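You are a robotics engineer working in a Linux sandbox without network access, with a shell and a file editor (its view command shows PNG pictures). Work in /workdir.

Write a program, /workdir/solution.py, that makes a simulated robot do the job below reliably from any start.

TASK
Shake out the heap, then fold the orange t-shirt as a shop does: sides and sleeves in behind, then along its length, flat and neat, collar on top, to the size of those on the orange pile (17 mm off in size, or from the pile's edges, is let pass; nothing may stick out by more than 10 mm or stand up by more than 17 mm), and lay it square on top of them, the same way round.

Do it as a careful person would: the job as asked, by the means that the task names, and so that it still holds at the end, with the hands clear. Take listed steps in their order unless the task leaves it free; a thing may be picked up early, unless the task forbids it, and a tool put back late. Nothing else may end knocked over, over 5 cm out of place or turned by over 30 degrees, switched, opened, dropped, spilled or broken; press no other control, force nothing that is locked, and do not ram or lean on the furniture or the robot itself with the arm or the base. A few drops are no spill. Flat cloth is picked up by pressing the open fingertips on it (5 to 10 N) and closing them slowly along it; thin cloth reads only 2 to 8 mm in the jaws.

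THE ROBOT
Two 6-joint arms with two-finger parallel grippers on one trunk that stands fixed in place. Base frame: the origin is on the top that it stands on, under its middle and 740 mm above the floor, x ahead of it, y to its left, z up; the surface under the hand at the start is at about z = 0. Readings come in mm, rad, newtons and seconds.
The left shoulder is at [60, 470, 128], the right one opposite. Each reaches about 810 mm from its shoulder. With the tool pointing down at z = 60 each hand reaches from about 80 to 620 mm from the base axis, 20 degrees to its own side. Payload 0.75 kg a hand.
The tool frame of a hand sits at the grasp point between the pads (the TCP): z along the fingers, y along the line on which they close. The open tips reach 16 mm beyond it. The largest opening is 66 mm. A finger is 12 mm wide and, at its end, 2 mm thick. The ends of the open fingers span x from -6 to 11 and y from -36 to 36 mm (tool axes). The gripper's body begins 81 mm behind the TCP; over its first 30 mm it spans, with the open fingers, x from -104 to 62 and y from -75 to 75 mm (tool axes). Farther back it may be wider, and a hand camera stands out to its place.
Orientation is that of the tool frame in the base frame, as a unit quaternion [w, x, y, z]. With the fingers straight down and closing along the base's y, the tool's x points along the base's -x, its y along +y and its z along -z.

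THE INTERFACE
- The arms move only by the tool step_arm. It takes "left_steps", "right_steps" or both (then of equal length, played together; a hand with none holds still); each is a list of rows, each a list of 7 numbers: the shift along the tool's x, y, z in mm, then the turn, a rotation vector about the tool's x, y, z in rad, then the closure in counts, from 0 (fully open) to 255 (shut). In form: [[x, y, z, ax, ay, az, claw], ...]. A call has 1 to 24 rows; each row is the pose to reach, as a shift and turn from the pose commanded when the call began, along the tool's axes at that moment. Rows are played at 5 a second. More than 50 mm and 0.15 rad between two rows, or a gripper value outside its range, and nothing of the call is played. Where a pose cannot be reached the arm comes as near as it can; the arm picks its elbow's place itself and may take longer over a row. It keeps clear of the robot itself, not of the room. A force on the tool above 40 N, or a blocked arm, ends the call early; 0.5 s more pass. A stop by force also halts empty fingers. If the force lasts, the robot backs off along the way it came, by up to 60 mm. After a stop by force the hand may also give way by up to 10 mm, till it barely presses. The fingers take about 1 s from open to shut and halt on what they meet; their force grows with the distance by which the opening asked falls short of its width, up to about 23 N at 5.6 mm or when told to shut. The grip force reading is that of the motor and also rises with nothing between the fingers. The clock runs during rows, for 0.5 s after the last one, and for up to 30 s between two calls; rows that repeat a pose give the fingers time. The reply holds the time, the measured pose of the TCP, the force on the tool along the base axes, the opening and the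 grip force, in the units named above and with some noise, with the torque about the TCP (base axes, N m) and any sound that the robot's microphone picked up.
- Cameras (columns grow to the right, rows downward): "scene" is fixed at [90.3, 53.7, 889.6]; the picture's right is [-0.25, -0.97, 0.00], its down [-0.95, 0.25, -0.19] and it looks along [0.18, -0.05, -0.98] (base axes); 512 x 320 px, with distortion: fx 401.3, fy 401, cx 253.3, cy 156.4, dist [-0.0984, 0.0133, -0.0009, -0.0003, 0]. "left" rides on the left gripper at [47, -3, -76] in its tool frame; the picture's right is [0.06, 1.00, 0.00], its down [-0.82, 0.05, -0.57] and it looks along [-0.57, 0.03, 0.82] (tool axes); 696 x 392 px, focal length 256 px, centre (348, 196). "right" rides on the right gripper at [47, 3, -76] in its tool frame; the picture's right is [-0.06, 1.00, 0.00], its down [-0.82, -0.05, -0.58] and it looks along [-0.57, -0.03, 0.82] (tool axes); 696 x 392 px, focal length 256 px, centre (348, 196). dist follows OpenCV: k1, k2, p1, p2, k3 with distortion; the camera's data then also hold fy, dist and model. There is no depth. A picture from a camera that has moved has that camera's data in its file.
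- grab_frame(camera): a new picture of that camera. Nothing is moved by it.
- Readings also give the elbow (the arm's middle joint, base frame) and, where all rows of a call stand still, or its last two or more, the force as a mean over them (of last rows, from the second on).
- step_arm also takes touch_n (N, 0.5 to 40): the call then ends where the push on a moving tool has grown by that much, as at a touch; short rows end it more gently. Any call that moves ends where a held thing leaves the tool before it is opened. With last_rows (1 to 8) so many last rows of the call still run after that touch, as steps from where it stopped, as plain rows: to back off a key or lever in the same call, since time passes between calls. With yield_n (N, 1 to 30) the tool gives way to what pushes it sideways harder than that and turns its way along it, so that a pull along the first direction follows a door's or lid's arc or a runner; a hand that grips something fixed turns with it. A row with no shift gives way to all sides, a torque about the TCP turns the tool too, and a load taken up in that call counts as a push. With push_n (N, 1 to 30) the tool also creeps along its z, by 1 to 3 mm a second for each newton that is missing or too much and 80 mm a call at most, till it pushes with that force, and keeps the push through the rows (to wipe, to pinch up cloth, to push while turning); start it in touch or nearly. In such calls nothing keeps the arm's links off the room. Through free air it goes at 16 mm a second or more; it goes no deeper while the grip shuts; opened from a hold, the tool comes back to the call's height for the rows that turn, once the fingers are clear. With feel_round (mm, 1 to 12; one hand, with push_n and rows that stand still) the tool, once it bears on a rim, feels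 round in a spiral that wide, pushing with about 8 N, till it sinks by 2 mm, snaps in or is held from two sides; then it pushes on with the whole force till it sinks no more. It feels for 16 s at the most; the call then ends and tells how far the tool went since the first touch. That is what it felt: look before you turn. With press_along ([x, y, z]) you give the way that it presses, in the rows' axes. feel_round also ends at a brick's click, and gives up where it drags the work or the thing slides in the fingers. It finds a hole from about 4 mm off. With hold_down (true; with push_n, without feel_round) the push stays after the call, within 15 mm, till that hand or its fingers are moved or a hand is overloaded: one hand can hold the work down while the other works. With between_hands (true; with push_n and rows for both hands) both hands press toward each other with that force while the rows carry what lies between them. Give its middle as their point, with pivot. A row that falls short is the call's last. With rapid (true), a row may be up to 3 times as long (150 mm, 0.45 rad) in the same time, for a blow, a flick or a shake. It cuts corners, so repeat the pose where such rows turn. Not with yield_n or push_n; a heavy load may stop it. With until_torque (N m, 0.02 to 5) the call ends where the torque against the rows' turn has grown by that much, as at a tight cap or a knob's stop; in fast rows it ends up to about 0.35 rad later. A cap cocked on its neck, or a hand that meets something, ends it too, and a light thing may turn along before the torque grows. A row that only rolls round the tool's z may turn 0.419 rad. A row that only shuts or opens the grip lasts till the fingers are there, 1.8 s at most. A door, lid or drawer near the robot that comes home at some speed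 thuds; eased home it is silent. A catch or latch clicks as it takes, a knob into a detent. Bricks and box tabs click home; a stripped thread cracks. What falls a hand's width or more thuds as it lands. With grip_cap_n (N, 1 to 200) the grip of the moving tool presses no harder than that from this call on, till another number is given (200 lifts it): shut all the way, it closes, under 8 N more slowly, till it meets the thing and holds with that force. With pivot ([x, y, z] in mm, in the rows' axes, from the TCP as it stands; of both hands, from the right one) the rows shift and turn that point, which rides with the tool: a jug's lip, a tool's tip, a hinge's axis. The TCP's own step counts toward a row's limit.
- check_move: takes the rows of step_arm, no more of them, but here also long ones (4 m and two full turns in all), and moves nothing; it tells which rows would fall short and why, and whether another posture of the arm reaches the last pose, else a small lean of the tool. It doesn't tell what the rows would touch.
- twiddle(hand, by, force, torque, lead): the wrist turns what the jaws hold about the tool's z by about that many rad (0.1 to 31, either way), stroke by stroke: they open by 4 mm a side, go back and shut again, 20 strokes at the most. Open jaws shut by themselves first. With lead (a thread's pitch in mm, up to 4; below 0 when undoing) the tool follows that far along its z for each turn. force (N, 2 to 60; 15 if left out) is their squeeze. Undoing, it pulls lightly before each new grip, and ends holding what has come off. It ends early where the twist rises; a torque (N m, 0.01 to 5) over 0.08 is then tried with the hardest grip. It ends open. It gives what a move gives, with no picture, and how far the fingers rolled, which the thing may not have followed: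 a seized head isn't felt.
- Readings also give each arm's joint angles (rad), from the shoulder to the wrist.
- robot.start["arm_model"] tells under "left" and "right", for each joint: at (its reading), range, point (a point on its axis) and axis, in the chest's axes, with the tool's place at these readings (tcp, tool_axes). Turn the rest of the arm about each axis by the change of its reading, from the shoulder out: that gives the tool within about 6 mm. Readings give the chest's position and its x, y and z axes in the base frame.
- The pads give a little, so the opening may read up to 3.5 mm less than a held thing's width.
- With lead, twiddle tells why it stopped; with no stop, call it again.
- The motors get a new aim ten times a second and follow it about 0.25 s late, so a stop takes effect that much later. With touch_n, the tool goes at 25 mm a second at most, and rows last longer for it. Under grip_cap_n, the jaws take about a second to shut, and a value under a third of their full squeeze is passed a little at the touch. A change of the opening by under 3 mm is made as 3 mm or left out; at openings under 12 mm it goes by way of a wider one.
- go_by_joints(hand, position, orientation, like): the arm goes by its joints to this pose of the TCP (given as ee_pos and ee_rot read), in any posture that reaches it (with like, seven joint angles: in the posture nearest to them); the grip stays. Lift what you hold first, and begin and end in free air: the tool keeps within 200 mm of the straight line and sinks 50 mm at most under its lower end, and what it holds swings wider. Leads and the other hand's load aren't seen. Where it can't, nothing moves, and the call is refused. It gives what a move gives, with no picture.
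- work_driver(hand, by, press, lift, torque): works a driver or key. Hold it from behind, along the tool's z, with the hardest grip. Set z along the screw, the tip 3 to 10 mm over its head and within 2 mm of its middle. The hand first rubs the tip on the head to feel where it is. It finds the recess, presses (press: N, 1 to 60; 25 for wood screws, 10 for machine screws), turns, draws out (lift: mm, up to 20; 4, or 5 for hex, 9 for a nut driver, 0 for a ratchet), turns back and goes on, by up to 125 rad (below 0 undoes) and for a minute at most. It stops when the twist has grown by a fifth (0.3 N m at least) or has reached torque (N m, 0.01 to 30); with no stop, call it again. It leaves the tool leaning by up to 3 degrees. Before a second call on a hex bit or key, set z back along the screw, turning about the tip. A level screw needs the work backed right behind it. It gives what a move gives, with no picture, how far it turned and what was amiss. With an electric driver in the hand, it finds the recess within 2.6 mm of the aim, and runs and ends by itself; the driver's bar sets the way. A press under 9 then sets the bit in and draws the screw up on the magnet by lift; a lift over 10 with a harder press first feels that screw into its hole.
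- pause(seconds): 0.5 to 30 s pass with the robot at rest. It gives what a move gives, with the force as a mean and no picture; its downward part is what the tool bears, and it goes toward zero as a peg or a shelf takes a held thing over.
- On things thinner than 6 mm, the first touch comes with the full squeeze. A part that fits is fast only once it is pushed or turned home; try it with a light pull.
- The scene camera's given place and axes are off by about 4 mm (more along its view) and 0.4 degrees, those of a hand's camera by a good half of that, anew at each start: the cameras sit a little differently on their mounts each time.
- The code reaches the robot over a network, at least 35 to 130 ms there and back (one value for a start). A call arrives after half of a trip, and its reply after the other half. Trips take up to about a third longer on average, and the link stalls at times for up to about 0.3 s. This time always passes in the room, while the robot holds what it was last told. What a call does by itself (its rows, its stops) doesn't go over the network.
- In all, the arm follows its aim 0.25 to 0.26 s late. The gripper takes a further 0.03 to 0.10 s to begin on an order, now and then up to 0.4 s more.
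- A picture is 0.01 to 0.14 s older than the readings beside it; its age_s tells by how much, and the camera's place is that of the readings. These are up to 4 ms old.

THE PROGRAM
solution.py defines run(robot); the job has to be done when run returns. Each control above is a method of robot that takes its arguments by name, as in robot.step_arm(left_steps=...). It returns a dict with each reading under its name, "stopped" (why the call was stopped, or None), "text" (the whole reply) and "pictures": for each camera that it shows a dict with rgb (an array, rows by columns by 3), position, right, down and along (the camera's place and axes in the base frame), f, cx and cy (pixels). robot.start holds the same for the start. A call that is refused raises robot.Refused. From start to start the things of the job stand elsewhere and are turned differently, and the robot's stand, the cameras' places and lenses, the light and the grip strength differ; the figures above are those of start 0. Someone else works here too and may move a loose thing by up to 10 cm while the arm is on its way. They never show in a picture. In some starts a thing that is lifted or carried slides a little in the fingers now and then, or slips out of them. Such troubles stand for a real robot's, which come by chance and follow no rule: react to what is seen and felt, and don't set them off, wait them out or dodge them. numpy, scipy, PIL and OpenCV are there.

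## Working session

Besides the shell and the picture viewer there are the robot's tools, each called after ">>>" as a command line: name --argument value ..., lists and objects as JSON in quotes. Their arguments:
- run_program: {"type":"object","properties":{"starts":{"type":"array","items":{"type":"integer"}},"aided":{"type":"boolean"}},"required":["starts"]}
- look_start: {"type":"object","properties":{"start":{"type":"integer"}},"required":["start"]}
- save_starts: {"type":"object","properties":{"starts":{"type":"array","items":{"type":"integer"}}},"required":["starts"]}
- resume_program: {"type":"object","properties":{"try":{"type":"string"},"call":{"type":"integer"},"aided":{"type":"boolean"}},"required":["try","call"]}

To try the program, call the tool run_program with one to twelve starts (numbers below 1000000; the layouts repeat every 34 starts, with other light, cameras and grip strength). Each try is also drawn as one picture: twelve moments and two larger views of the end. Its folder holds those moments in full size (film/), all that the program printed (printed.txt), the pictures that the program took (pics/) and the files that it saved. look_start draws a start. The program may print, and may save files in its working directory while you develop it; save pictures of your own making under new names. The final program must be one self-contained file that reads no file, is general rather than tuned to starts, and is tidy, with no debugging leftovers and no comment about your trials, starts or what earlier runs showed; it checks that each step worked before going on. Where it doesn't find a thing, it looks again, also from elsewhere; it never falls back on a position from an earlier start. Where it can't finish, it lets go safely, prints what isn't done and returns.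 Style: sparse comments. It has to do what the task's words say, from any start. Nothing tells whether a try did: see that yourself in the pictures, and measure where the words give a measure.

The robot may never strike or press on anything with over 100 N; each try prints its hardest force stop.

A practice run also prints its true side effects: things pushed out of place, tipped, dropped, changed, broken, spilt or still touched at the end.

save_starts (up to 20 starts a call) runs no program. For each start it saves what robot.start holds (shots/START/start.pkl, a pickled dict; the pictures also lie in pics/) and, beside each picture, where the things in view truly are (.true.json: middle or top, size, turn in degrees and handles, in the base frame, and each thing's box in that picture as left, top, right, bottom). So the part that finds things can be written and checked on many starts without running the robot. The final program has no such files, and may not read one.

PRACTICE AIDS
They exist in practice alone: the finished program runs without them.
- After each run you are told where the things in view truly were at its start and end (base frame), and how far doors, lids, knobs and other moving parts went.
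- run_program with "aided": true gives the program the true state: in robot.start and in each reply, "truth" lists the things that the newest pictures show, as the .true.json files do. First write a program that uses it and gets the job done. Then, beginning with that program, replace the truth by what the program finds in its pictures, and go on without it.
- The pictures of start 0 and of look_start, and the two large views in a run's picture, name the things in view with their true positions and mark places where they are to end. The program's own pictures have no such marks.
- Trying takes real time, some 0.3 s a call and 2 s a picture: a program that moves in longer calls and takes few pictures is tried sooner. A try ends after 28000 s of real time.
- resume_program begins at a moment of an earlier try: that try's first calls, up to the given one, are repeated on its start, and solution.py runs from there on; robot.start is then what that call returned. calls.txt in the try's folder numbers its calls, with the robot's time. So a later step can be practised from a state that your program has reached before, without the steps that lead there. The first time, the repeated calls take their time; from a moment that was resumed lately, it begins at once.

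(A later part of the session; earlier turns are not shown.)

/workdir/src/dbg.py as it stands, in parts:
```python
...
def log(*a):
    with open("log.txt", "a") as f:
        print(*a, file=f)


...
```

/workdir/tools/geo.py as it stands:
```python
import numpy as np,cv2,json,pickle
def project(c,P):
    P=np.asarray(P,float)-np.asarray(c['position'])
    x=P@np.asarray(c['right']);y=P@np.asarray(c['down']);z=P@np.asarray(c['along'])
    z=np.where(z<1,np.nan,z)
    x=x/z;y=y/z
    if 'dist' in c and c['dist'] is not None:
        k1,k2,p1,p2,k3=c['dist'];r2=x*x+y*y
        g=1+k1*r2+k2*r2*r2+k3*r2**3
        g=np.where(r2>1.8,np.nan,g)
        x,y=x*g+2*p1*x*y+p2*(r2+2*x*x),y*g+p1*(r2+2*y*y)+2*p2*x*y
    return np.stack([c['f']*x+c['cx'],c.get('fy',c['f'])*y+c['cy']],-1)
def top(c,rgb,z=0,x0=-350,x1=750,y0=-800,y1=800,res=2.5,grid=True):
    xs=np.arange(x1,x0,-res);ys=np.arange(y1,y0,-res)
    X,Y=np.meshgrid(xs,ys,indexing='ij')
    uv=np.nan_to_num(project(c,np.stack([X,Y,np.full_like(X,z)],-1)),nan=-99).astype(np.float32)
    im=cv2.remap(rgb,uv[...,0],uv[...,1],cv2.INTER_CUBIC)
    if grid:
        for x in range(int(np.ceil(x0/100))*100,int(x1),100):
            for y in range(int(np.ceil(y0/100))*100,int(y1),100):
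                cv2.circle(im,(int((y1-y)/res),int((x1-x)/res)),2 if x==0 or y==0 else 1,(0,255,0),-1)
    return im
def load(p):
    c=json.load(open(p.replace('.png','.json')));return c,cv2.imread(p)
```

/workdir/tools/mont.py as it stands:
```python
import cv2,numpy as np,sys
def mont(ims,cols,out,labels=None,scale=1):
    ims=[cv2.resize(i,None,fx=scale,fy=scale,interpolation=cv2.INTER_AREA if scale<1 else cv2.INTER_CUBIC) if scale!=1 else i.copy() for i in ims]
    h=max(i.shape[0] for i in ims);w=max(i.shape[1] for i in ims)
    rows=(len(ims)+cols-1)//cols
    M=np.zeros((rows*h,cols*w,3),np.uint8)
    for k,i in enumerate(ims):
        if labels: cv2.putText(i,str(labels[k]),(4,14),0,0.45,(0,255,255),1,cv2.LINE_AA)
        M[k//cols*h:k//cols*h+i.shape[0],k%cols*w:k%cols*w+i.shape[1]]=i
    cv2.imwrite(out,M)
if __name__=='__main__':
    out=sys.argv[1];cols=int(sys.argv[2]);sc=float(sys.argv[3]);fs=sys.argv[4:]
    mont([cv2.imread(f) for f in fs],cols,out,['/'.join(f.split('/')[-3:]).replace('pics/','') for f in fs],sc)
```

```bash
cd /workdir; grep -v truth runs/012_start60/log.txt | sed -E 's/ r=[0-9]+//' | cut -c1-175 | head -120
```

```text
60 tilt 0.75 0 pinch False twist 0 low (120, 70, 34)
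[t=4.3] 18r  | l [251,279,45] e[3,-3,5] op 44.9 F[0,0,5] | r [309,63,45] e[5,-1,2] op 44.9 F[1,1,3]
    resync right -1
    resync left 2
[t=5.9] 5r  | l [248,282,3] e[10,-10,16] op 44.9 F[-4,2,30] | r [304,64,-6] e[6,1,17] op 45.5 F[2,-2,19]
[t=6.8] 1r  | l [248,282,9] e[10,-9,10] op 44.9 F[2,-4,17] | r [304,64,0] e[6,2,11] op 45.2 F[2,1,12]
[t=7.7] 1r  | l [248,282,15] e[6,-5,4] op 44.7 F[1,-2,9] | r [304,64,6] e[6,1,5] op 45.5 F[-1,-3,6]
[t=10.5] 6r  | l [250,282,16] e[3,-2,3] op 2.9 F[-2,0,6] | r [306,64,7] e[3,0,5] op 4.9 F[-4,-7,6]
[t=11.5] 2r  | l [250,282,85] e[-2,2,-8] op 2.9 F[0,0,-5] | r [306,64,85] e[0,-4,-28] op 4.9 F[0,1,-3]
[t=14.2] 11r  | l [217,244,423] e[-1,2,-3] op 2.9 F[-2,2,-7] | r [380,-206,422] e[7,7,-11] op 4.9 F[1,1,-3]
[t=15.9] 5r {'rapid': True} | l [217,244,423] e[-3,0,-3] op 2.9 F[-2,3,-7] | r [380,-206,422] e[-3,2,0] op 4.9 F[-8,-3,-10]
[t=18.8] 12r  | l [365,262,173] e[-5,0,0] op 2.6 F[-5,1,-2] | r [529,-187,173] e[-1,0,3] op 4.9 F[-12,-2,-3]
[t=21.6] 11r  | r [380,-250,256] e[4,2,-10] op 65.8 F[5,3,0]
== S1 dropped
H0 [208.  88.] site [222.  74.] [0.79 0.61]
[t=24.6] 12r  | r [225,-4,215] e[-2,-3,-4] op 65.8 F[-2,-8,-4]
[t=26.4] 6r  | r [231,80,45] e[1,-1,-1] op 43.8 F[-1,2,3]
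    resync right -4
    align right [ 2. -4.] rim 1.3
[t=27.8] 4r  | r [233,78,1] e[2,0,12] op 45.2 F[-1,0,18]
[t=28.6] 1r  | r [233,78,7] e[2,0,6] op 44.7 F[-1,-6,10]
[t=29.3] 1r  | r [233,78,13] e[2,-1,0] op 43.5 F[-2,-4,1]
[t=37.2] 7r  | r [233,78,11] e[3,-1,0] op 2.3 F[-1,-4,3]
[t=38.2] 2r  | r [233,78,56] e[2,-7,-26] op 2.3 F[0,0,-3]
SCOOP right (0.15, 44, 4, 14, 0) op 2.3 shift -1
[t=41.8] 15r  | l [340,194,375] e[6,-2,-14] op 2.6 F[1,0,-5] | r [339,-105,511] e[-3,2,-1] op 2.3 F[-6,-3,-7]
[t=44.8] 10r {'rapid': True} | l [340,194,375] e[-2,-3,-3] op 2.6 F[-6,4,-9] | r [339,-105,511] e[-1,1,3] op 2.3 F[-6,-4,-10]
== hung by side
[t=50.2] 24r  | l [260,256,225] e[1,-2,-3] op 2.3 F[5,-5,3] | r [320,-54,189] e[2,1,-9] op 2.3 F[5,6,1]
[t=52.4] 8r  | l [85,245,30] e[5,0,4] op 2.3 F[0,-1,4] | r [177,-52,28] e[4,-2,8] op 2.3 F[0,0,3]
[t=54.4] 7r  | l [63,289,130] e[1,4,-10] op 26.1 F[0,-1,-5] | r [177,-98,130] e[-3,-4,-9] op 26.1 F[0,0,-4]
[t=57.1] 11r  | l [330,640,260] e[-4,-2,-7] op 66.1 F[-4,-3,-4] | r [330,-440,260] e[-2,2,5] op 65.8 F[-4,-1,-4]
== flat
far side (array([453.64605667,  28.76575906]), array([ 0.99645373, -0.08414248]), np.float64(0.750000000000064))
line [204. -73.] [235. 292.] 366
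[t=60.2] 12r  | l [234,279,42] e[3,-3,4] op 66.1 F[0,0,3] | r [207,-63,42] e[4,0,7] op 65.8 F[1,1,3]
    resync right 4
    resync left 1
    align right [ 6. -8.] rim 0.0
    align left [2. 2.] rim 0.3
[t=62.2] 5r  | l [233,283,3] e[9,-10,19] op 65.5 F[0,-1,6] | r [207,-67,-2] e[4,4,16] op 65.8 F[0,0,3]
    ! stops so far: 1, the hardest at 44 N
    ! stopped in row 5 (left hand): the force on the tool passed its limit at 44 N (the readings are from after the stop); the commanded pose is now the measured one
[t=63.0] 1r  | l [242,273,18] e[0,0,4] op 65.8 F[-1,2,11] | r [211,-64,4] e[1,2,10] op 65.8 F[0,1,10]
    ! stops so far: 1, the hardest at 44 N
[t=72.8] 11r  | l [242,272,19] e[0,1,2] op 6.7 F[-1,2,3] | r [212,-62,5] e[0,3,9] op 4.6 F[-2,-1,10]
    ! stops so far: 1, the hardest at 44 N
[t=73.6] 1r  | l [242,272,46] e[-4,4,-8] op 6.1 F[0,0,-5] | r [212,-62,46] e[-2,-4,-13] op 4.6 F[0,0,-4]
    ! stops so far: 1, the hardest at 44 N
PINCH right (66, 6, 10, 0) op 4.6
PINCH left (66, 6, 10, 0) op 6.1
    stretch 340 331 0.1
[t=74.4] 1r  | l [242,281,46] e[0,-1,-3] op 6.1 F[5,-4,-2] | r [211,-71,46] e[-2,-1,-8] op 4.6 F[3,8,-2]
    ! stops so far: 1, the hardest at 44 N
    stretch 349 349 6.3
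[t=75.8] 4r  | l [242,281,80] e[-4,4,-6] op 40.3 F[0,0,-5] | r [211,-71,80] e[-2,-4,-12] op 40.6 F[1,0,-4]
    ! stops so far: 1, the hardest at 44 N
[t=77.0] 3r  | l [236,281,42] e[0,-1,6] op 66.1 F[1,0,4] | r [211,-67,42] e[2,1,7] op 65.5 F[1,2,3]
    ! stops so far: 1, the hardest at 44 N
    resync right 4
    resync left 3
    align right [ 6. -8.] rim -0.1
    align left [2. 2.] rim None
[t=78.8] 4r  | l [236,282,6] e[1,-1,14] op 66.1 F[-2,2,6] | r [209,-68,4] e[3,0,10] op 65.5 F[-1,0,1]
    ! stops so far: 2, the hardest at 48 N
    ! stopped in row 4 (left hand): the force on the tool passed its limit at 48 N (the readings are from after the stop); the commanded pose is now the measured one
[t=79.5] 1r  | l [237,281,20] e[0,0,1] op 65.8 F[0,1,1] | r [212,-68,4] e[1,2,10] op 65.5 F[-1,-1,4]
    ! stops so far: 2, the hardest at 48 N
[t=80.3] 1r  | l [237,281,13] e[0,0,7] op 66.1 F[-5,7,28] | r [212,-68,0] e[2,4,14] op 65.5 F[0,0,10]
    ! stops so far: 2, the hardest at 48 N
[t=81.2] 11r  | l [237,279,14] e[-2,1,6] op 54.8 F[-1,1,4] | r [213,-67,1] e[2,3,13] op 55.7 F[-1,-1,3]
    ! stops so far: 3, the hardest at 49 N
    ! stopped in row 1 (left hand): the force on the tool passed its limit at 49 N (the readings are from after the stop); the commanded pose is now the measured one
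[t=82.9] 3r  | l [234,281,14] e[5,-3,6] op 5.2 F[0,0,14] | r [215,-64,8] e[1,2,6] op 7.5 F[0,3,6]
    ! stops so far: 3, the hardest at 49 N
[t=83.6] 1r  | l [234,281,46] e[-3,4,-8] op 4.9 F[1,0,-6] | r [215,-64,46] e[-2,-4,-13] op 7.5 F[0,0,-4]
    ! stops so far: 3, the hardest at 49 N
PINCH right (66, 3, 10, 0) op 7.5
PINCH left (66, 3, 10, 0) op 4.9
[t=85.1] 4r  | l [234,281,80] e[-2,3,-8] op 40.0 F[-1,-1,-5] | r [215,-64,80] e[-2,-3,-13] op 40.6 F[-1,1,-5]
    ! stops so far: 3, the hardest at 49 N
[t=87.6] 10r  | l [330,640,260] e[-1,-5,-2] op 63.5 F[-5,-4,-4] | r [330,-440,260] e[0,1,-2] op 63.5 F[-4,0,-4]
    ! stops so far: 3, the hardest at 49 N
== after lab
far side (array([404.74628802,  30.42027687]), array([ 0.99621736, -0.0868963 ]), np.float64(1.1666666666667425))
line [327. -78.] [362. 321.] 400
[t=91.0] 11r  | l [363,316,49] e[2,-1,3] op 42.9 F[-1,1,3] | r [334,-79,49] e[-1,0,8] op 43.2 F[0,1,3]
    ! stops so far: 3, the hardest at 49 N
    resync right 5
    resync left 0
    align right [-8. -4.] rim -0.5
    align left [4. 2.] rim -1.0
[t=92.9] 4r  | l [363,318,10] e[3,-2,15] op 42.3 F[-3,2,8] | r [321,-76,7] e[1,1,10] op 43.5 F[0,-1,4]
    ! stops so far: 4, the hardest at 49 N
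    ! stopped in row 4 (left hand): the force on the tool passed its limit at 48 N (the readings are from after the stop); the commanded pose is now the measured one
[t=93.6] 1r  | l [366,316,28] e[0,0,-3] op 42.6 F[1,0,2] | r [321,-75,11] e[1,1,7] op 43.2 F[1,2,4]
    ! stops so far: 4, the hardest at 49 N
[t=94.4] 1r  | l [366,316,21] e[0,0,4] op 42.6 F[-1,2,13] | r [321,-75,3] e[2,2,16] op 44.1 F[-5,-11,23]
    ! stops so far: 4, the hardest at 49 N
[t=95.3] 7r  | l [366,316,15] e[-1,0,9] op 29.3 F[-1,0,-1] | r [321,-77,-4] e[3,7,21] op 39.7 F[2,3,2]
    ! stops so far: 5, the hardest at 49 N
    ! stopped in row 2 (right hand): the force on the tool passed its limit at 40 N (the readings are from after the stop); the commanded pose is now the measured one
[t=96.5] 3r  | l [365,316,18] e[2,0,5] op 2.3 F[-2,1,3] | r [324,-70,11] e[-1,-2,5] op 2.6 F[1,1,2]
    ! stops so far: 5, the hardest at 49 N
[t=97.2] 1r  | l [365,316,55] e[-2,1,-10] op 2.3 F[-1,0,-5] | r [324,-70,55] e[-4,-6,-14] op 2.6 F[0,-1,-5]
    ! stops so far: 5, the hardest at 49 N
SCOOP right (0.35, 44, 4, 14, 0) op 2.6 shift -2
SCOOP left (0.35, 44, 4, 14, 0) op 2.3 shift 0
    stretch 383 376 -0.1
[t=98.1] 1r  | l [366,321,55] e[-1,0,-8] op 2.3 F[2,-1,-5] | r [323,-75,55] e[-3,-2,-10] op 2.6 F[5,6,-2]
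    ! stops so far: 5, the hardest at 49 N
    stretch 388 386 4.1
[t=98.9] 1r  | l [366,326,55] e[0,0,-6] op 2.3 F[1,-2,-3] | r [323,-80,55] e[-2,-2,-10] op 2.6 F[6,8,-2]
    ! stops so far: 5, the hardest at 49 N
    stretch 398 396 4.8
[t=101.2] 9r  | l [262,281,412] e[2,2,-7] op 2.3 F[0,-1,-4] | r [262,-135,412] e[4,4,-7] op 2.6 F[0,1,-3]
    ! stops so far: 5, the hardest at 49 N
[t=102.8] 5r {'rapid': True} | l [262,281,412] e[-6,3,-1] op 2.3 F[-5,0,-8] | r [262,-135,412] e[-2,-2,3] op 2.6 F[-5,-4,-8]
    ! stops so far: 5, the hardest at 49 N
== hung by line
```

```bash
cd /workdir; for s in 60 94 128 162 196 230 264 298 332 366 400 434; do head -1 runs/012_start$s/log.txt; grep -E '^(SCOOP|PINCH|==|missed|slipped|strip|stack|line)' runs/012_start$s/log.txt | sed -E 's/SCOOP /S/; s/PINCH /P/; s/right /r/; s/left /l/; s/, /,/g; s/ shift.*//; s/ op /=/; s/line \[.*\] /L/' | tr '\n' ' '; echo; done
```

```text
60 tilt 0.75 0 pinch False twist 0 low (120, 70, 34)
== S1 dropped Sr(0.15,44,4,14,0)=2.3 == hung by side == flat L366 Pr(66,6,10,0)=4.6 Pl(66,6,10,0)=6.1 Pr(66,3,10,0)=7.5 Pl(66,3,10,0)=4.9 == after lab L400 Sr(0.35,44,4,14,0)=2.6 Sl(0.35,44,4,14,0)=2.3 == hung by line == laid under == fold 1 L436 Sr(0.6,44,3,14,0.8)=0.0 Sl(0.6,44,3,14,0.8)=1.7 Sr(0.8,40,3,16,0.9)=1.7 == laid under == fold 2 strip 175 435 0.8666666666666174 4.944444444444429 Sr(0.5,56,4,18,0)=3.2 Sl(0.5,56,4,18,0)=2.9 == hung by middle == middle down == stack stack 233 261 Sr(0.75,62,3,20,0.6)=0.0 Sr(0.75,62,3,20,0.6)=0.0 Sr(0.75,62,3,20,0.6)=0.0 missed stack 
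94 tilt 0.5 0 pinch False twist 0 low (120, 70, 34)
== S1 dropped Sr(0.35,44,4,14,0)=1.6 == hung by side == flat L370 Pr(66,10,10,0)=4.2 Pl(66,10,10,0)=6.6 Pr(66,15,10,0)=5.8 Pl(66,15,10,0)=6.5 == after lab L396 Sr(0.6,44,3,14,0.8)=0.0 Sl(0.6,44,3,14,0.8)=1.9 Sr(0.8,40,3,16,0.9)=2.2 == hung by line == laid under == fold 1 L429 Sr(0.35,60,4,16,0)=1.6 Sl(0.35,60,4,16,0)=2.5 == laid under == fold 2 strip 174 446 2.533333333333374 3.4999999999999147 Sr(0.7,56,3,20,0.8)=2.5 Sl(0.7,56,3,20,0.8)=2.5 == hung by middle == middle down == stack stack 227 250 Sr(0.75,62,3,35,0.6)=3.1 == stack hung == on pile == end 
128 tilt 0.75 0.2 pinch True twist 0.4 low (120, 70, 34)
== S1 dropped Sr(0.6,44,3,14,0.8)=1.6 == hung by side == flat L368 Pr(45,6,8,0)=4.7 Pl(45,6,8,0)=3.5 Pr(45,10,8,0)=3.5 Pl(45,10,8,0)=4.7 == after lab L402 Pr(66,8,10,0)=3.1 Pl(66,8,10,0)=3.1 == hung by line == laid under == fold 1 L410 Pr(66,8,10,0)=3.9 Pl(66,8,10,0)=3.9 == laid under == fold 2 strip 178 440 1.000000000000071 1.6666666666666146 Sr(0.35,60,4,18,0)=3.5 Sl(0.35,60,4,18,0)=3.1 == hung by middle == middle down == stack stack 255 243 Sr(0.75,62,3,50,0.6)=0.0 Sr(0.75,62,3,50,0.6)=0.0 Sr(0.75,62,3,50,0.6)=0.0 missed stack 
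162 tilt 0.5 0.2 pinch False twist 0.4 low (130, 88, 46)
== S1 dropped Sr(0.35,60,4,16,0)=2.3 == hung by side == flat L366 Pr(66,3,10,0)=3.3 Pl(66,3,10,0)=3.3 Pr(66,6,10,0)=2.6 Pl(66,6,10,0)=3.0 == after lab L400 Sr(0.6,32,3,16,0.9)=1.7 Sl(0.6,32,3,16,0.9)=2.0 == hung by line slipped 
196 tilt 0.25 0 pinch False twist 0 low (130, 88, 46)
== S1 dropped Sr(0.6,32,3,16,0.9)=1.7 == hung by side == flat L338 Pr(66,15,10,0)=3.8 Pl(66,15,10,0)=6.2 Pr(66,10,10,0)=4.1 Pl(66,10,10,0)=6.2 == after lab L361 Sr(0.8,40,3,16,0.9)=1.5 Sl(0.8,40,3,16,0.9)=4.3 == hung by line == laid under == fold 1 L362 Sr(0.5,56,6,20,0)=2.4 Sl(0.5,56,6,20,0)=2.5 == laid under == fold 2 strip 197 406 4.029411764705876 2.888888888888914 Sr(0.7,56,3,20,0.8)=3.4 Sl(0.7,56,3,20,0.8)=3.1 == hung by middle == middle down == stack stack 241 282 Sr(0.75,62,3,35,0.6)=0.0 Sr(0.75,62,3,35,0.6)=0.0 Sr(0.75,62,3,35,0.6)=0.0 missed stack 
230 tilt 0.75 0 pinch True twist 0 low (130, 88, 46)
== S1 dropped Sr(0.8,40,3,16,0.9)=1.9 == hung by side == flat L355 Pr(45,10,8,0)=4.8 Pl(45,10,8,0)=5.2 Pr(45,6,8,0)=3.7 Pl(45,6,8,0)=6.3 == after lab L390 Pr(66,8,10,0)=3.0 Pl(66,8,10,0)=3.0 == hung by line == laid under == fold 1 L424 Pr(66,8,10,0)=4.1 Pl(66,8,10,0)=3.7 == laid under == fold 2 strip 207 445 2.0714285714285126 1.2499999999999716 Sr(0.35,60,4,18,0)=3.3 Sl(0.35,60,4,18,0)=4.4 == hung by middle == middle down == stack stack 266 236 Sr(0.75,62,3,50,0.6)=4.1 == stack hung == on pile == end 
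264 tilt 0.5 0.2 pinch False twist 0.4 low (120, 70, 34)
== S1 dropped Sr(0.5,56,6,20,0)=2.0 == hung by side == flat L402 Pr(66,6,10,0)=2.3 Pl(66,6,10,0)=3.9 Pr(66,15,10,0)=3.5 Pl(66,15,10,0)=3.1 == after lab L408 Sr(0.25,34,2,14,0.8)=2.3 Sl(0.25,34,2,14,0.8)=2.3 == hung by line == laid under == fold 1 L432 Sr(0.15,44,4,14,0)=2.3 Sl(0.15,44,4,14,0)=2.3 == laid under == fold 2 strip 171 436 1.9999999999999716 1.1111111111110716 Sr(0.5,56,4,18,0)=2.3 Sl(0.5,56,4,18,0)=2.3 == hung by middle == middle down == stack stack 211 270 Sr(0.75,62,3,20,0.6)=0.0 Sr(0.75,62,3,20,0.6)=0.0 Sr(0.75,62,3,20,0.6)=0.0 missed stack 
298 tilt 0.75 0.2 pinch False twist 0.4 low (120, 70, 34)
== S1 dropped Sr(0.25,34,2,14,0.8)=1.4 == hung by side == flat L366 Pr(66,10,10,0)=2.2 Pl(66,10,10,0)=3.5 Pr(45,10,8,0)=2.3 Pl(45,10,8,0)=3.7 == after lab L396 Sr(0.15,44,4,14,0)=2.0 Sl(0.15,44,4,14,0)=2.0 == hung by line == laid under == fold 1 L420 Sr(0.35,44,4,14,0)=1.7 Sl(0.35,44,4,14,0)=2.2 == laid under == fold 2 strip 193 429 2.500000000000014 0.5000000000000142 Sr(0.7,56,3,20,0.8)=2.6 Sl(0.7,56,3,20,0.8)=3.0 == hung by middle == middle down == stack 
332 tilt 0.5 0 pinch True twist 0 low (120, 70, 34)
== S1 dropped Sr(0.15,44,4,14,0)=2.4 == hung by side == flat L361 Pr(45,6,8,0)=4.1 Pl(45,6,8,0)=3.3 Pr(66,6,10,0)=4.1 Pl(66,6,10,0)=4.8 == after lab L403 Pr(66,8,10,0)=3.7 Pl(66,8,10,0)=3.9 == hung by line == laid under == fold 1 L418 Pr(66,8,10,0)=3.7 Pl(66,8,10,0)=3.2 == laid under == fold 2 strip 184 442 1.2727272727272236 0.5000000000000142 Sr(0.35,60,4,18,0)=4.1 Sl(0.35,60,4,18,0)=3.2 == hung by middle == middle down == stack 
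366 tilt 0.25 0 pinch False twist 0 low (130, 88, 46)
== S1 dropped Sr(0.35,44,4,14,0)=2.3 == hung by side == flat L370 Pr(66,3,10,0)=3.3 Pl(66,3,10,0)=4.0 Pr(66,10,10,0)=5.9 Pl(66,10,10,0)=5.9 == after lab L400 Sr(0.6,44,3,14,0.8)=1.7 Sl(0.6,44,3,14,0.8)=1.7 == hung by line == laid under == fold 1 L420 Sr(0.35,60,4,16,0)=0.0 Sl(0.35,60,4,16,0)=2.6 Sr(0.5,56,6,20,0)=0.0 Sr(0.15,44,4,14,0)=0.0 missed line 2 
400 tilt 0.75 0.2 pinch False twist 0.4 low (130, 88, 46)
== S1 dropped Sr(0.6,44,3,14,0.8)=1.9 == hung by side == flat L368 Pr(66,15,10,0)=6.0 Pl(66,15,10,0)=3.6 Pr(45,6,8,0)=5.3 Pl(45,6,8,0)=3.1 == after lab L402 Sr(0.35,60,4,16,0)=1.5 Sl(0.35,60,4,16,0)=2.6 == hung by line == laid under == fold 1 L416 Sr(0.6,32,3,16,0.9)=0.0 Sl(0.6,32,3,16,0.9)=4.8 Sr(0.25,34,2,14,0.8)=1.9 == laid under == fold 2 strip 162 432 3.0384615384615046 16.499999999999957 Sr(0.7,56,3,20,0.8)=5.4 Sl(0.7,56,3,20,0.8)=3.1 == hung by middle == middle down == stack stack 194 255 Sr(0.75,62,3,35,0.6)=7.1 == stack hung == on pile == end 
434 tilt 0.5 0.2 pinch True twist 0.4 low (130, 88, 46)
== S1 dropped Sr(0.35,60,4,16,0)=2.1 == hung by side == flat L389 Pr(45,10,8,0)=3.4 Pl(45,10,8,0)=3.4 Pr(66,3,10,0)=4.4 Pl(66,3,10,0)=3.1 == after lab L414 Pr(66,8,10,0)=4.0 Pl(66,8,10,0)=3.1 == hung by line == laid under == fold 1 L421 Pr(66,8,10,0)=2.9 Pl(66,8,10,0)=3.6 == laid under == fold 2 strip 189 443 0.5 2.1666666666666714 Sr(0.35,60,4,18,0)=3.6 Sl(0.35,60,4,18,0)=3.6 == hung by middle == middle down == stack stack 243 238 Sr(0.75,62,3,50,0.6)=0.0 Sr(0.75,62,3,50,0.6)=0.0 Sr(0.75,62,3,50,0.6)=0.0 missed stack 
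```

```bash
cd /workdir; cat > tools/grid.py <<'E'
import sys,glob; sys.path.insert(0,'/workdir/tools')
from geo import *; from mont import mont
# grid.py 'runs/012_*' 'tag,tag' x0 x1 y0 y1 res cols : the tagged scene pictures of many runs
ds=sorted([d for g in sys.argv[1].split(',') for d in glob.glob(g)],key=lambda d:int(d.split('start')[-1])); want=sys.argv[2].split(','); a=[float(v) for v in sys.argv[3:]]
ims=[];lab=[]
for d in ds:
    L=open(d+'/log.txt').read().split('\n');tags=['start'];tops=['']
    for i,l in enumerate(L):
        if l.startswith('=='):
            tags.append(l[3:].strip());tops.append(([x.split('top ')[-1] for x in L[:i] if ' top ' in x] or [''])[-1])
    fs=sorted(glob.glob(d+'/pics/*_scene.png'))
    for t in want:
        t,_,n=t.partition('#');ks=[k for k,x in enumerate(tags) if x==t]
        if len(ks)>int(n or 0):
            k=ks[int(n or 0)];c,im=load(fs[k]); ims.append(top(c,im,a[6] if len(a)>6 else 0,*a[:5])); lab.append(d.split('start')[-1]+' '+t+' '+tops[k])
mont(ims,int(a[5]),'/workdir/view/a.png',lab)
E
python3 tools/grid.py 'runs/012_*' 'flat' 30 620 -130 420 1.8 4
```

```text
(no output)
```

View /workdir/view/a.png

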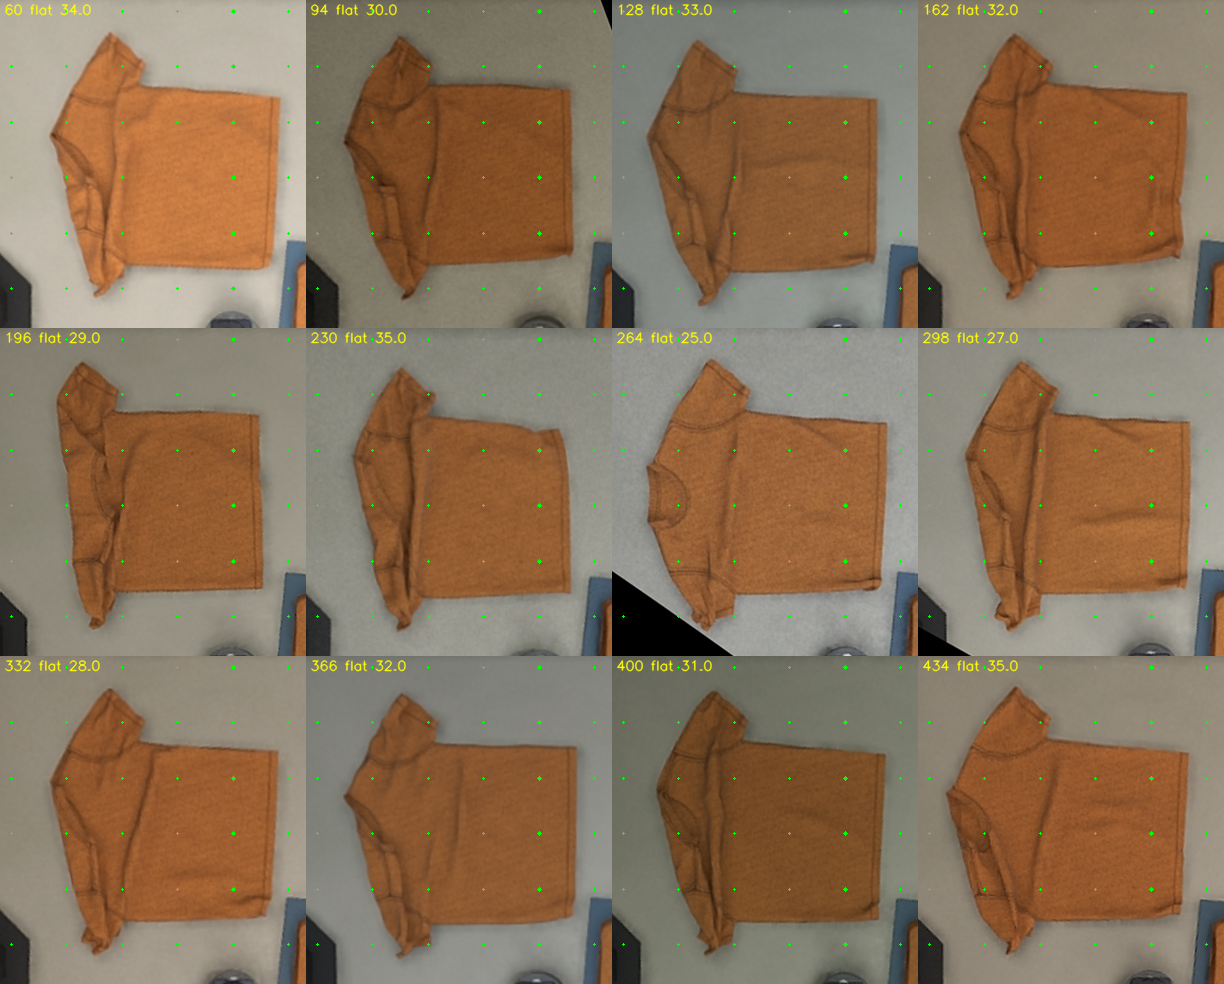

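```bash
cd /workdir; python3 tools/grid.py 'runs/012_*' 'fold 1,fold 2' 60 520 -130 450 1.9 6
```

```text
(no output)
```

View /workdir/view/a.png

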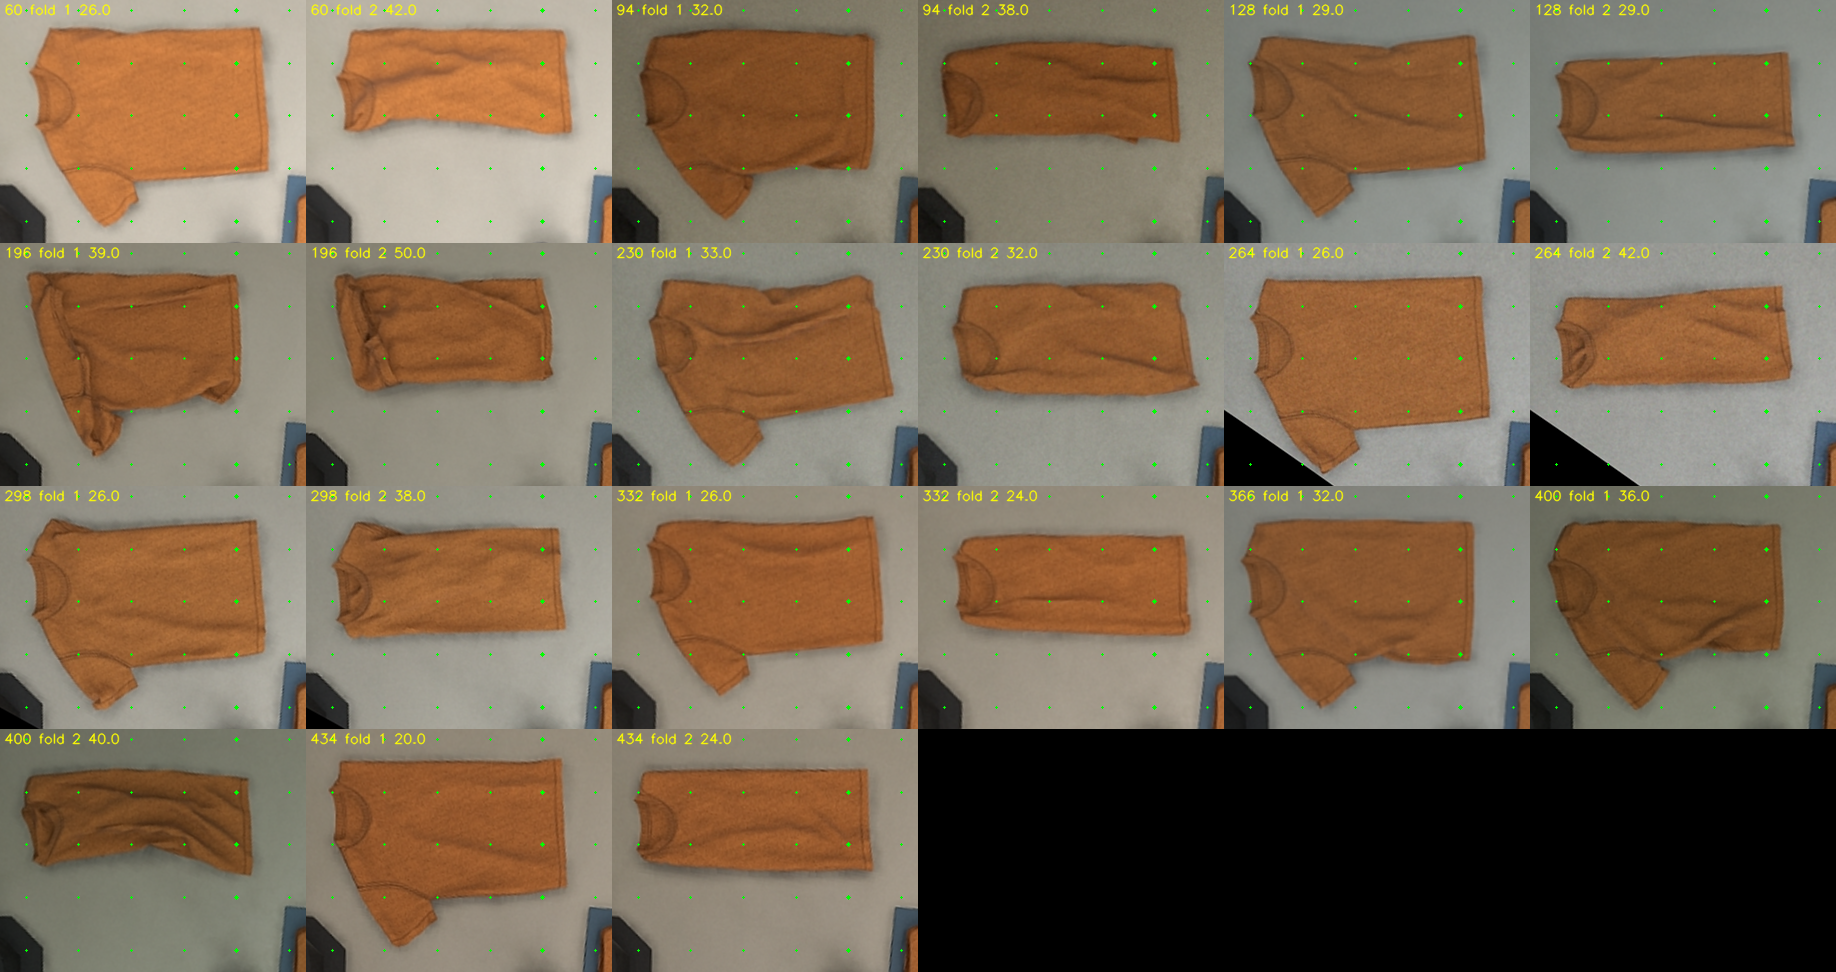

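```bash
cd /workdir; python3 tools/grid.py 'runs/012_*' 'middle down,stack' 140 560 -170 250 1.6 6; cp view/a.png view/b.png; python3 tools/grid.py 'runs/012_start94,runs/012_start230,runs/012_start400' 'on pile,end' -140 260 -380 -40 1.6 6 55
```

```text
(no output)
```

View /workdir/view/b.png

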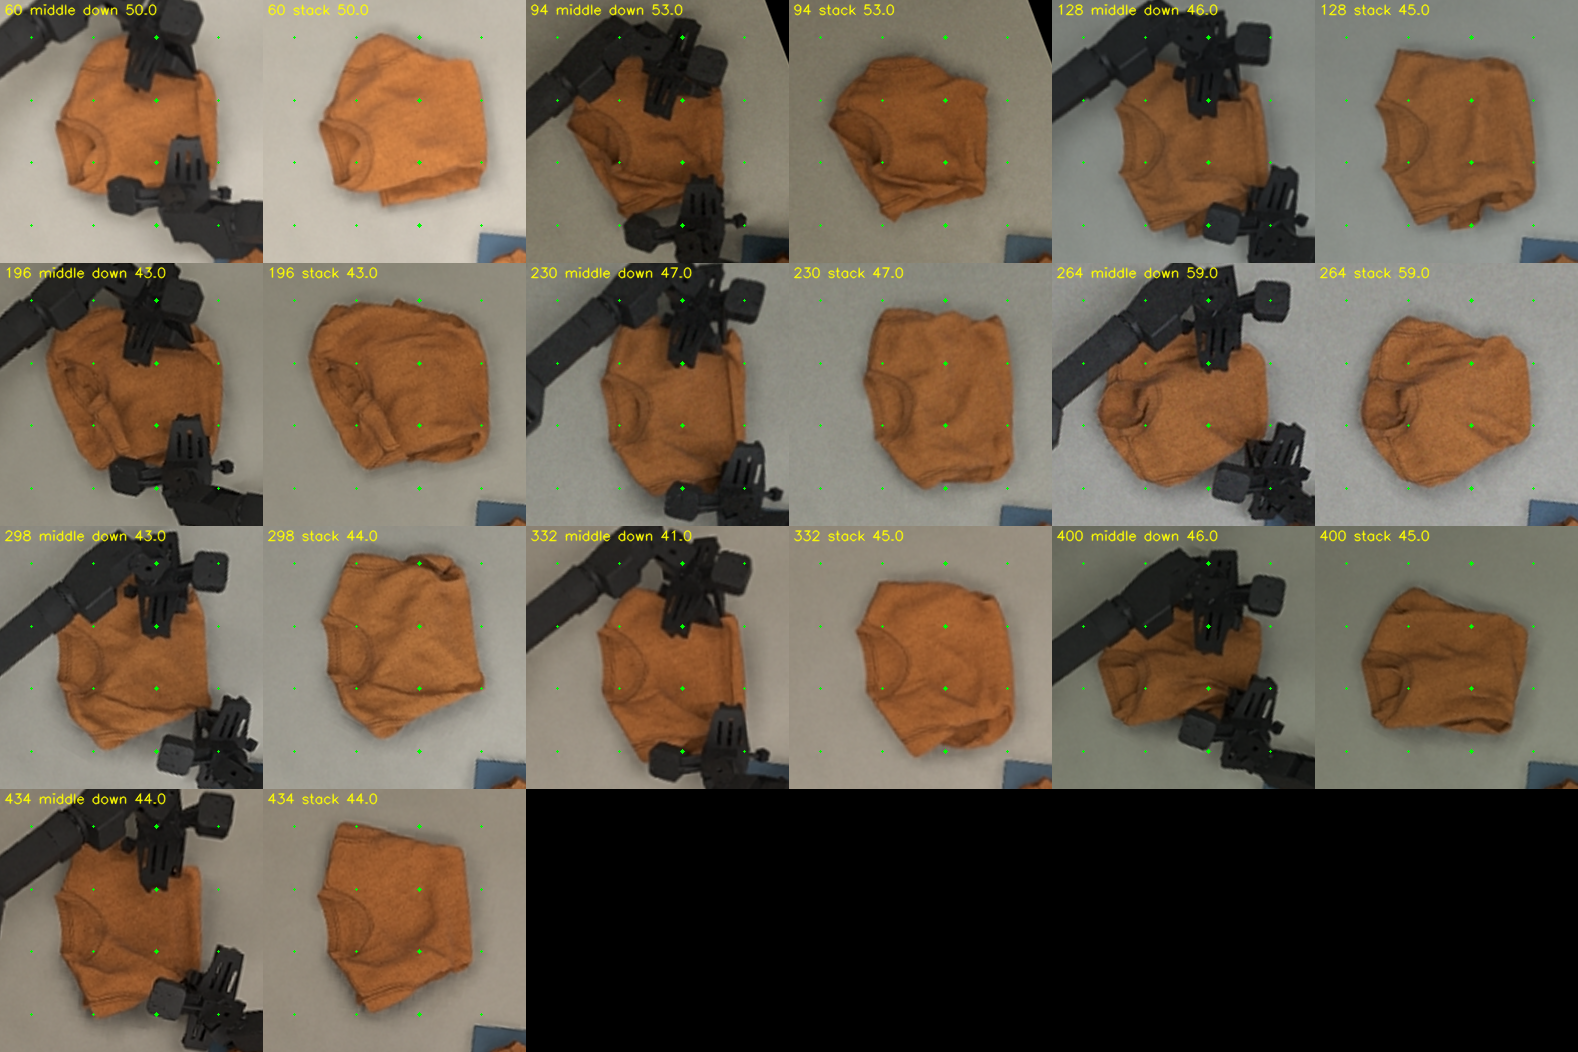

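View /workdir/view/a.png

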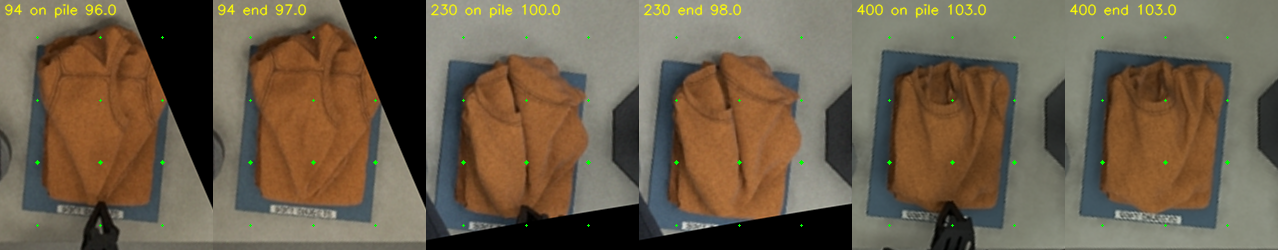

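```bash
cd /workdir; python3 - <<'E'
import sys,glob; sys.path.insert(0,'tools')
import cv2
from mont import mont
from geo import *
ims=[];lab=[]
fs=sorted(glob.glob('runs/012_start366/pics/*_right.png'))[-9:-3]
for f in fs: ims.append(cv2.imread(f)[20:240,160:540]); lab.append('366 '+f.split('/')[-1])
fs=sorted(glob.glob('runs/012_start434/pics/*_right.png'))[-9:-6]
for f in fs: ims.append(cv2.imread(f)[20:240,160:540]); lab.append('434 '+f.split('/')[-1])
d='runs/012_start434'
L=[f for f in sorted(glob.glob(d+'/pics/*_left.png'))]
for f in L[8:11]: ims.append(cv2.imread(f)[20:240,160:540]); lab.append('434 '+f.split('/')[-1])
mont(ims,3,'view/a.png',lab)
E
grep -v truth runs/012_start366/log.txt | sed -E 's/ r=[0-9]+//' | grep -v 'stops so far' | tail -32 | cut -c1-170
```

```text
    resync right 3
    resync left 4
    align right [-12. -11.] rim -0.2
    align left [6. 0.] rim 2.0
[t=130.2] 4r  | l [280,383,15] e[2,-1,14] op 59.7 F[-3,-1,1] | r [254,-19,10] e[3,0,10] op 59.4 F[0,-2,-2]
    ! stopped in row 4 (left hand): the force on the tool passed its limit at 50 N (the readings are from after the stop); the commanded pose is now the measured one
[t=131.4] 1r  | l [282,381,20] e[0,0,9] op 59.4 F[0,1,6] | r [257,-19,10] e[1,2,11] op 59.7 F[-1,-2,-1]
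    ! stopped in row 1 (left hand): the force on the tool passed its limit at 47 N (the readings are from after the stop); the commanded pose is now the measured one
[t=132.2] 1r  | l [283,382,25] e[0,0,3] op 59.7 F[-4,1,13] | r [258,-17,10] e[1,1,10] op 60.1 F[0,-3,15]
[t=134.5] 7r  | l [283,385,16] e[4,-2,4] op 3.3 F[1,-1,10] | r [258,-25,1] e[1,3,8] op 0.0 F[0,1,4]
[t=135.5] 2r  | l [283,385,55] e[-4,0,-8] op 2.6 F[0,0,-6] | r [258,-25,55] e[-3,-2,-14] op 0.0 F[0,0,-5]
SCOOP right (0.35, 60, 4, 16, 0) op 0.0 shift -8
SCOOP left (0.35, 60, 4, 16, 0) op 2.6 shift -4
[t=137.1] 4r  | r [257,-25,53] e[0,3,8] op 56.1 F[1,1,4]
    resync right 5
    align right [-12. -11.] rim 3.5
[t=138.9] 5r  | r [258,-25,7] e[1,4,15] op 56.8 F[-5,-16,26]
[t=139.7] 1r  | r [258,-25,13] e[1,3,8] op 55.8 F[-2,-7,15]
[t=140.5] 1r  | r [258,-25,19] e[1,3,2] op 55.1 F[2,4,5]
[t=142.7] 7r  | r [258,-22,7] e[1,0,1] op 0.0 F[-2,-5,4]
[t=143.7] 2r  | r [258,-22,54] e[-2,-4,-20] op 0.0 F[0,0,-5]
SCOOP right (0.5, 56, 6, 20, 0) op 0.0 shift 3
[t=145.4] 5r  | r [257,-19,45] e[2,1,4] op 44.6 F[0,0,3]
    resync right 1
    align right [-12.  -7.] rim 0.5
[t=146.7] 3r  | r [255,-20,3] e[3,2,11] op 45.5 F[-2,-6,21]
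[t=147.5] 1r  | r [255,-20,9] e[3,2,5] op 45.2 F[-2,-5,13]
[t=148.3] 1r  | r [255,-20,15] e[3,2,-1] op 44.2 F[-2,-1,2]
[t=151.1] 7r  | r [255,-21,13] e[2,2,0] op 0.0 F[0,-1,1]
[t=151.9] 1r  | r [255,-21,56] e[-1,-3,-20] op 0.0 F[0,1,-3]
SCOOP right (0.15, 44, 4, 14, 0) op 0.0 shift -1
missed line 2
```

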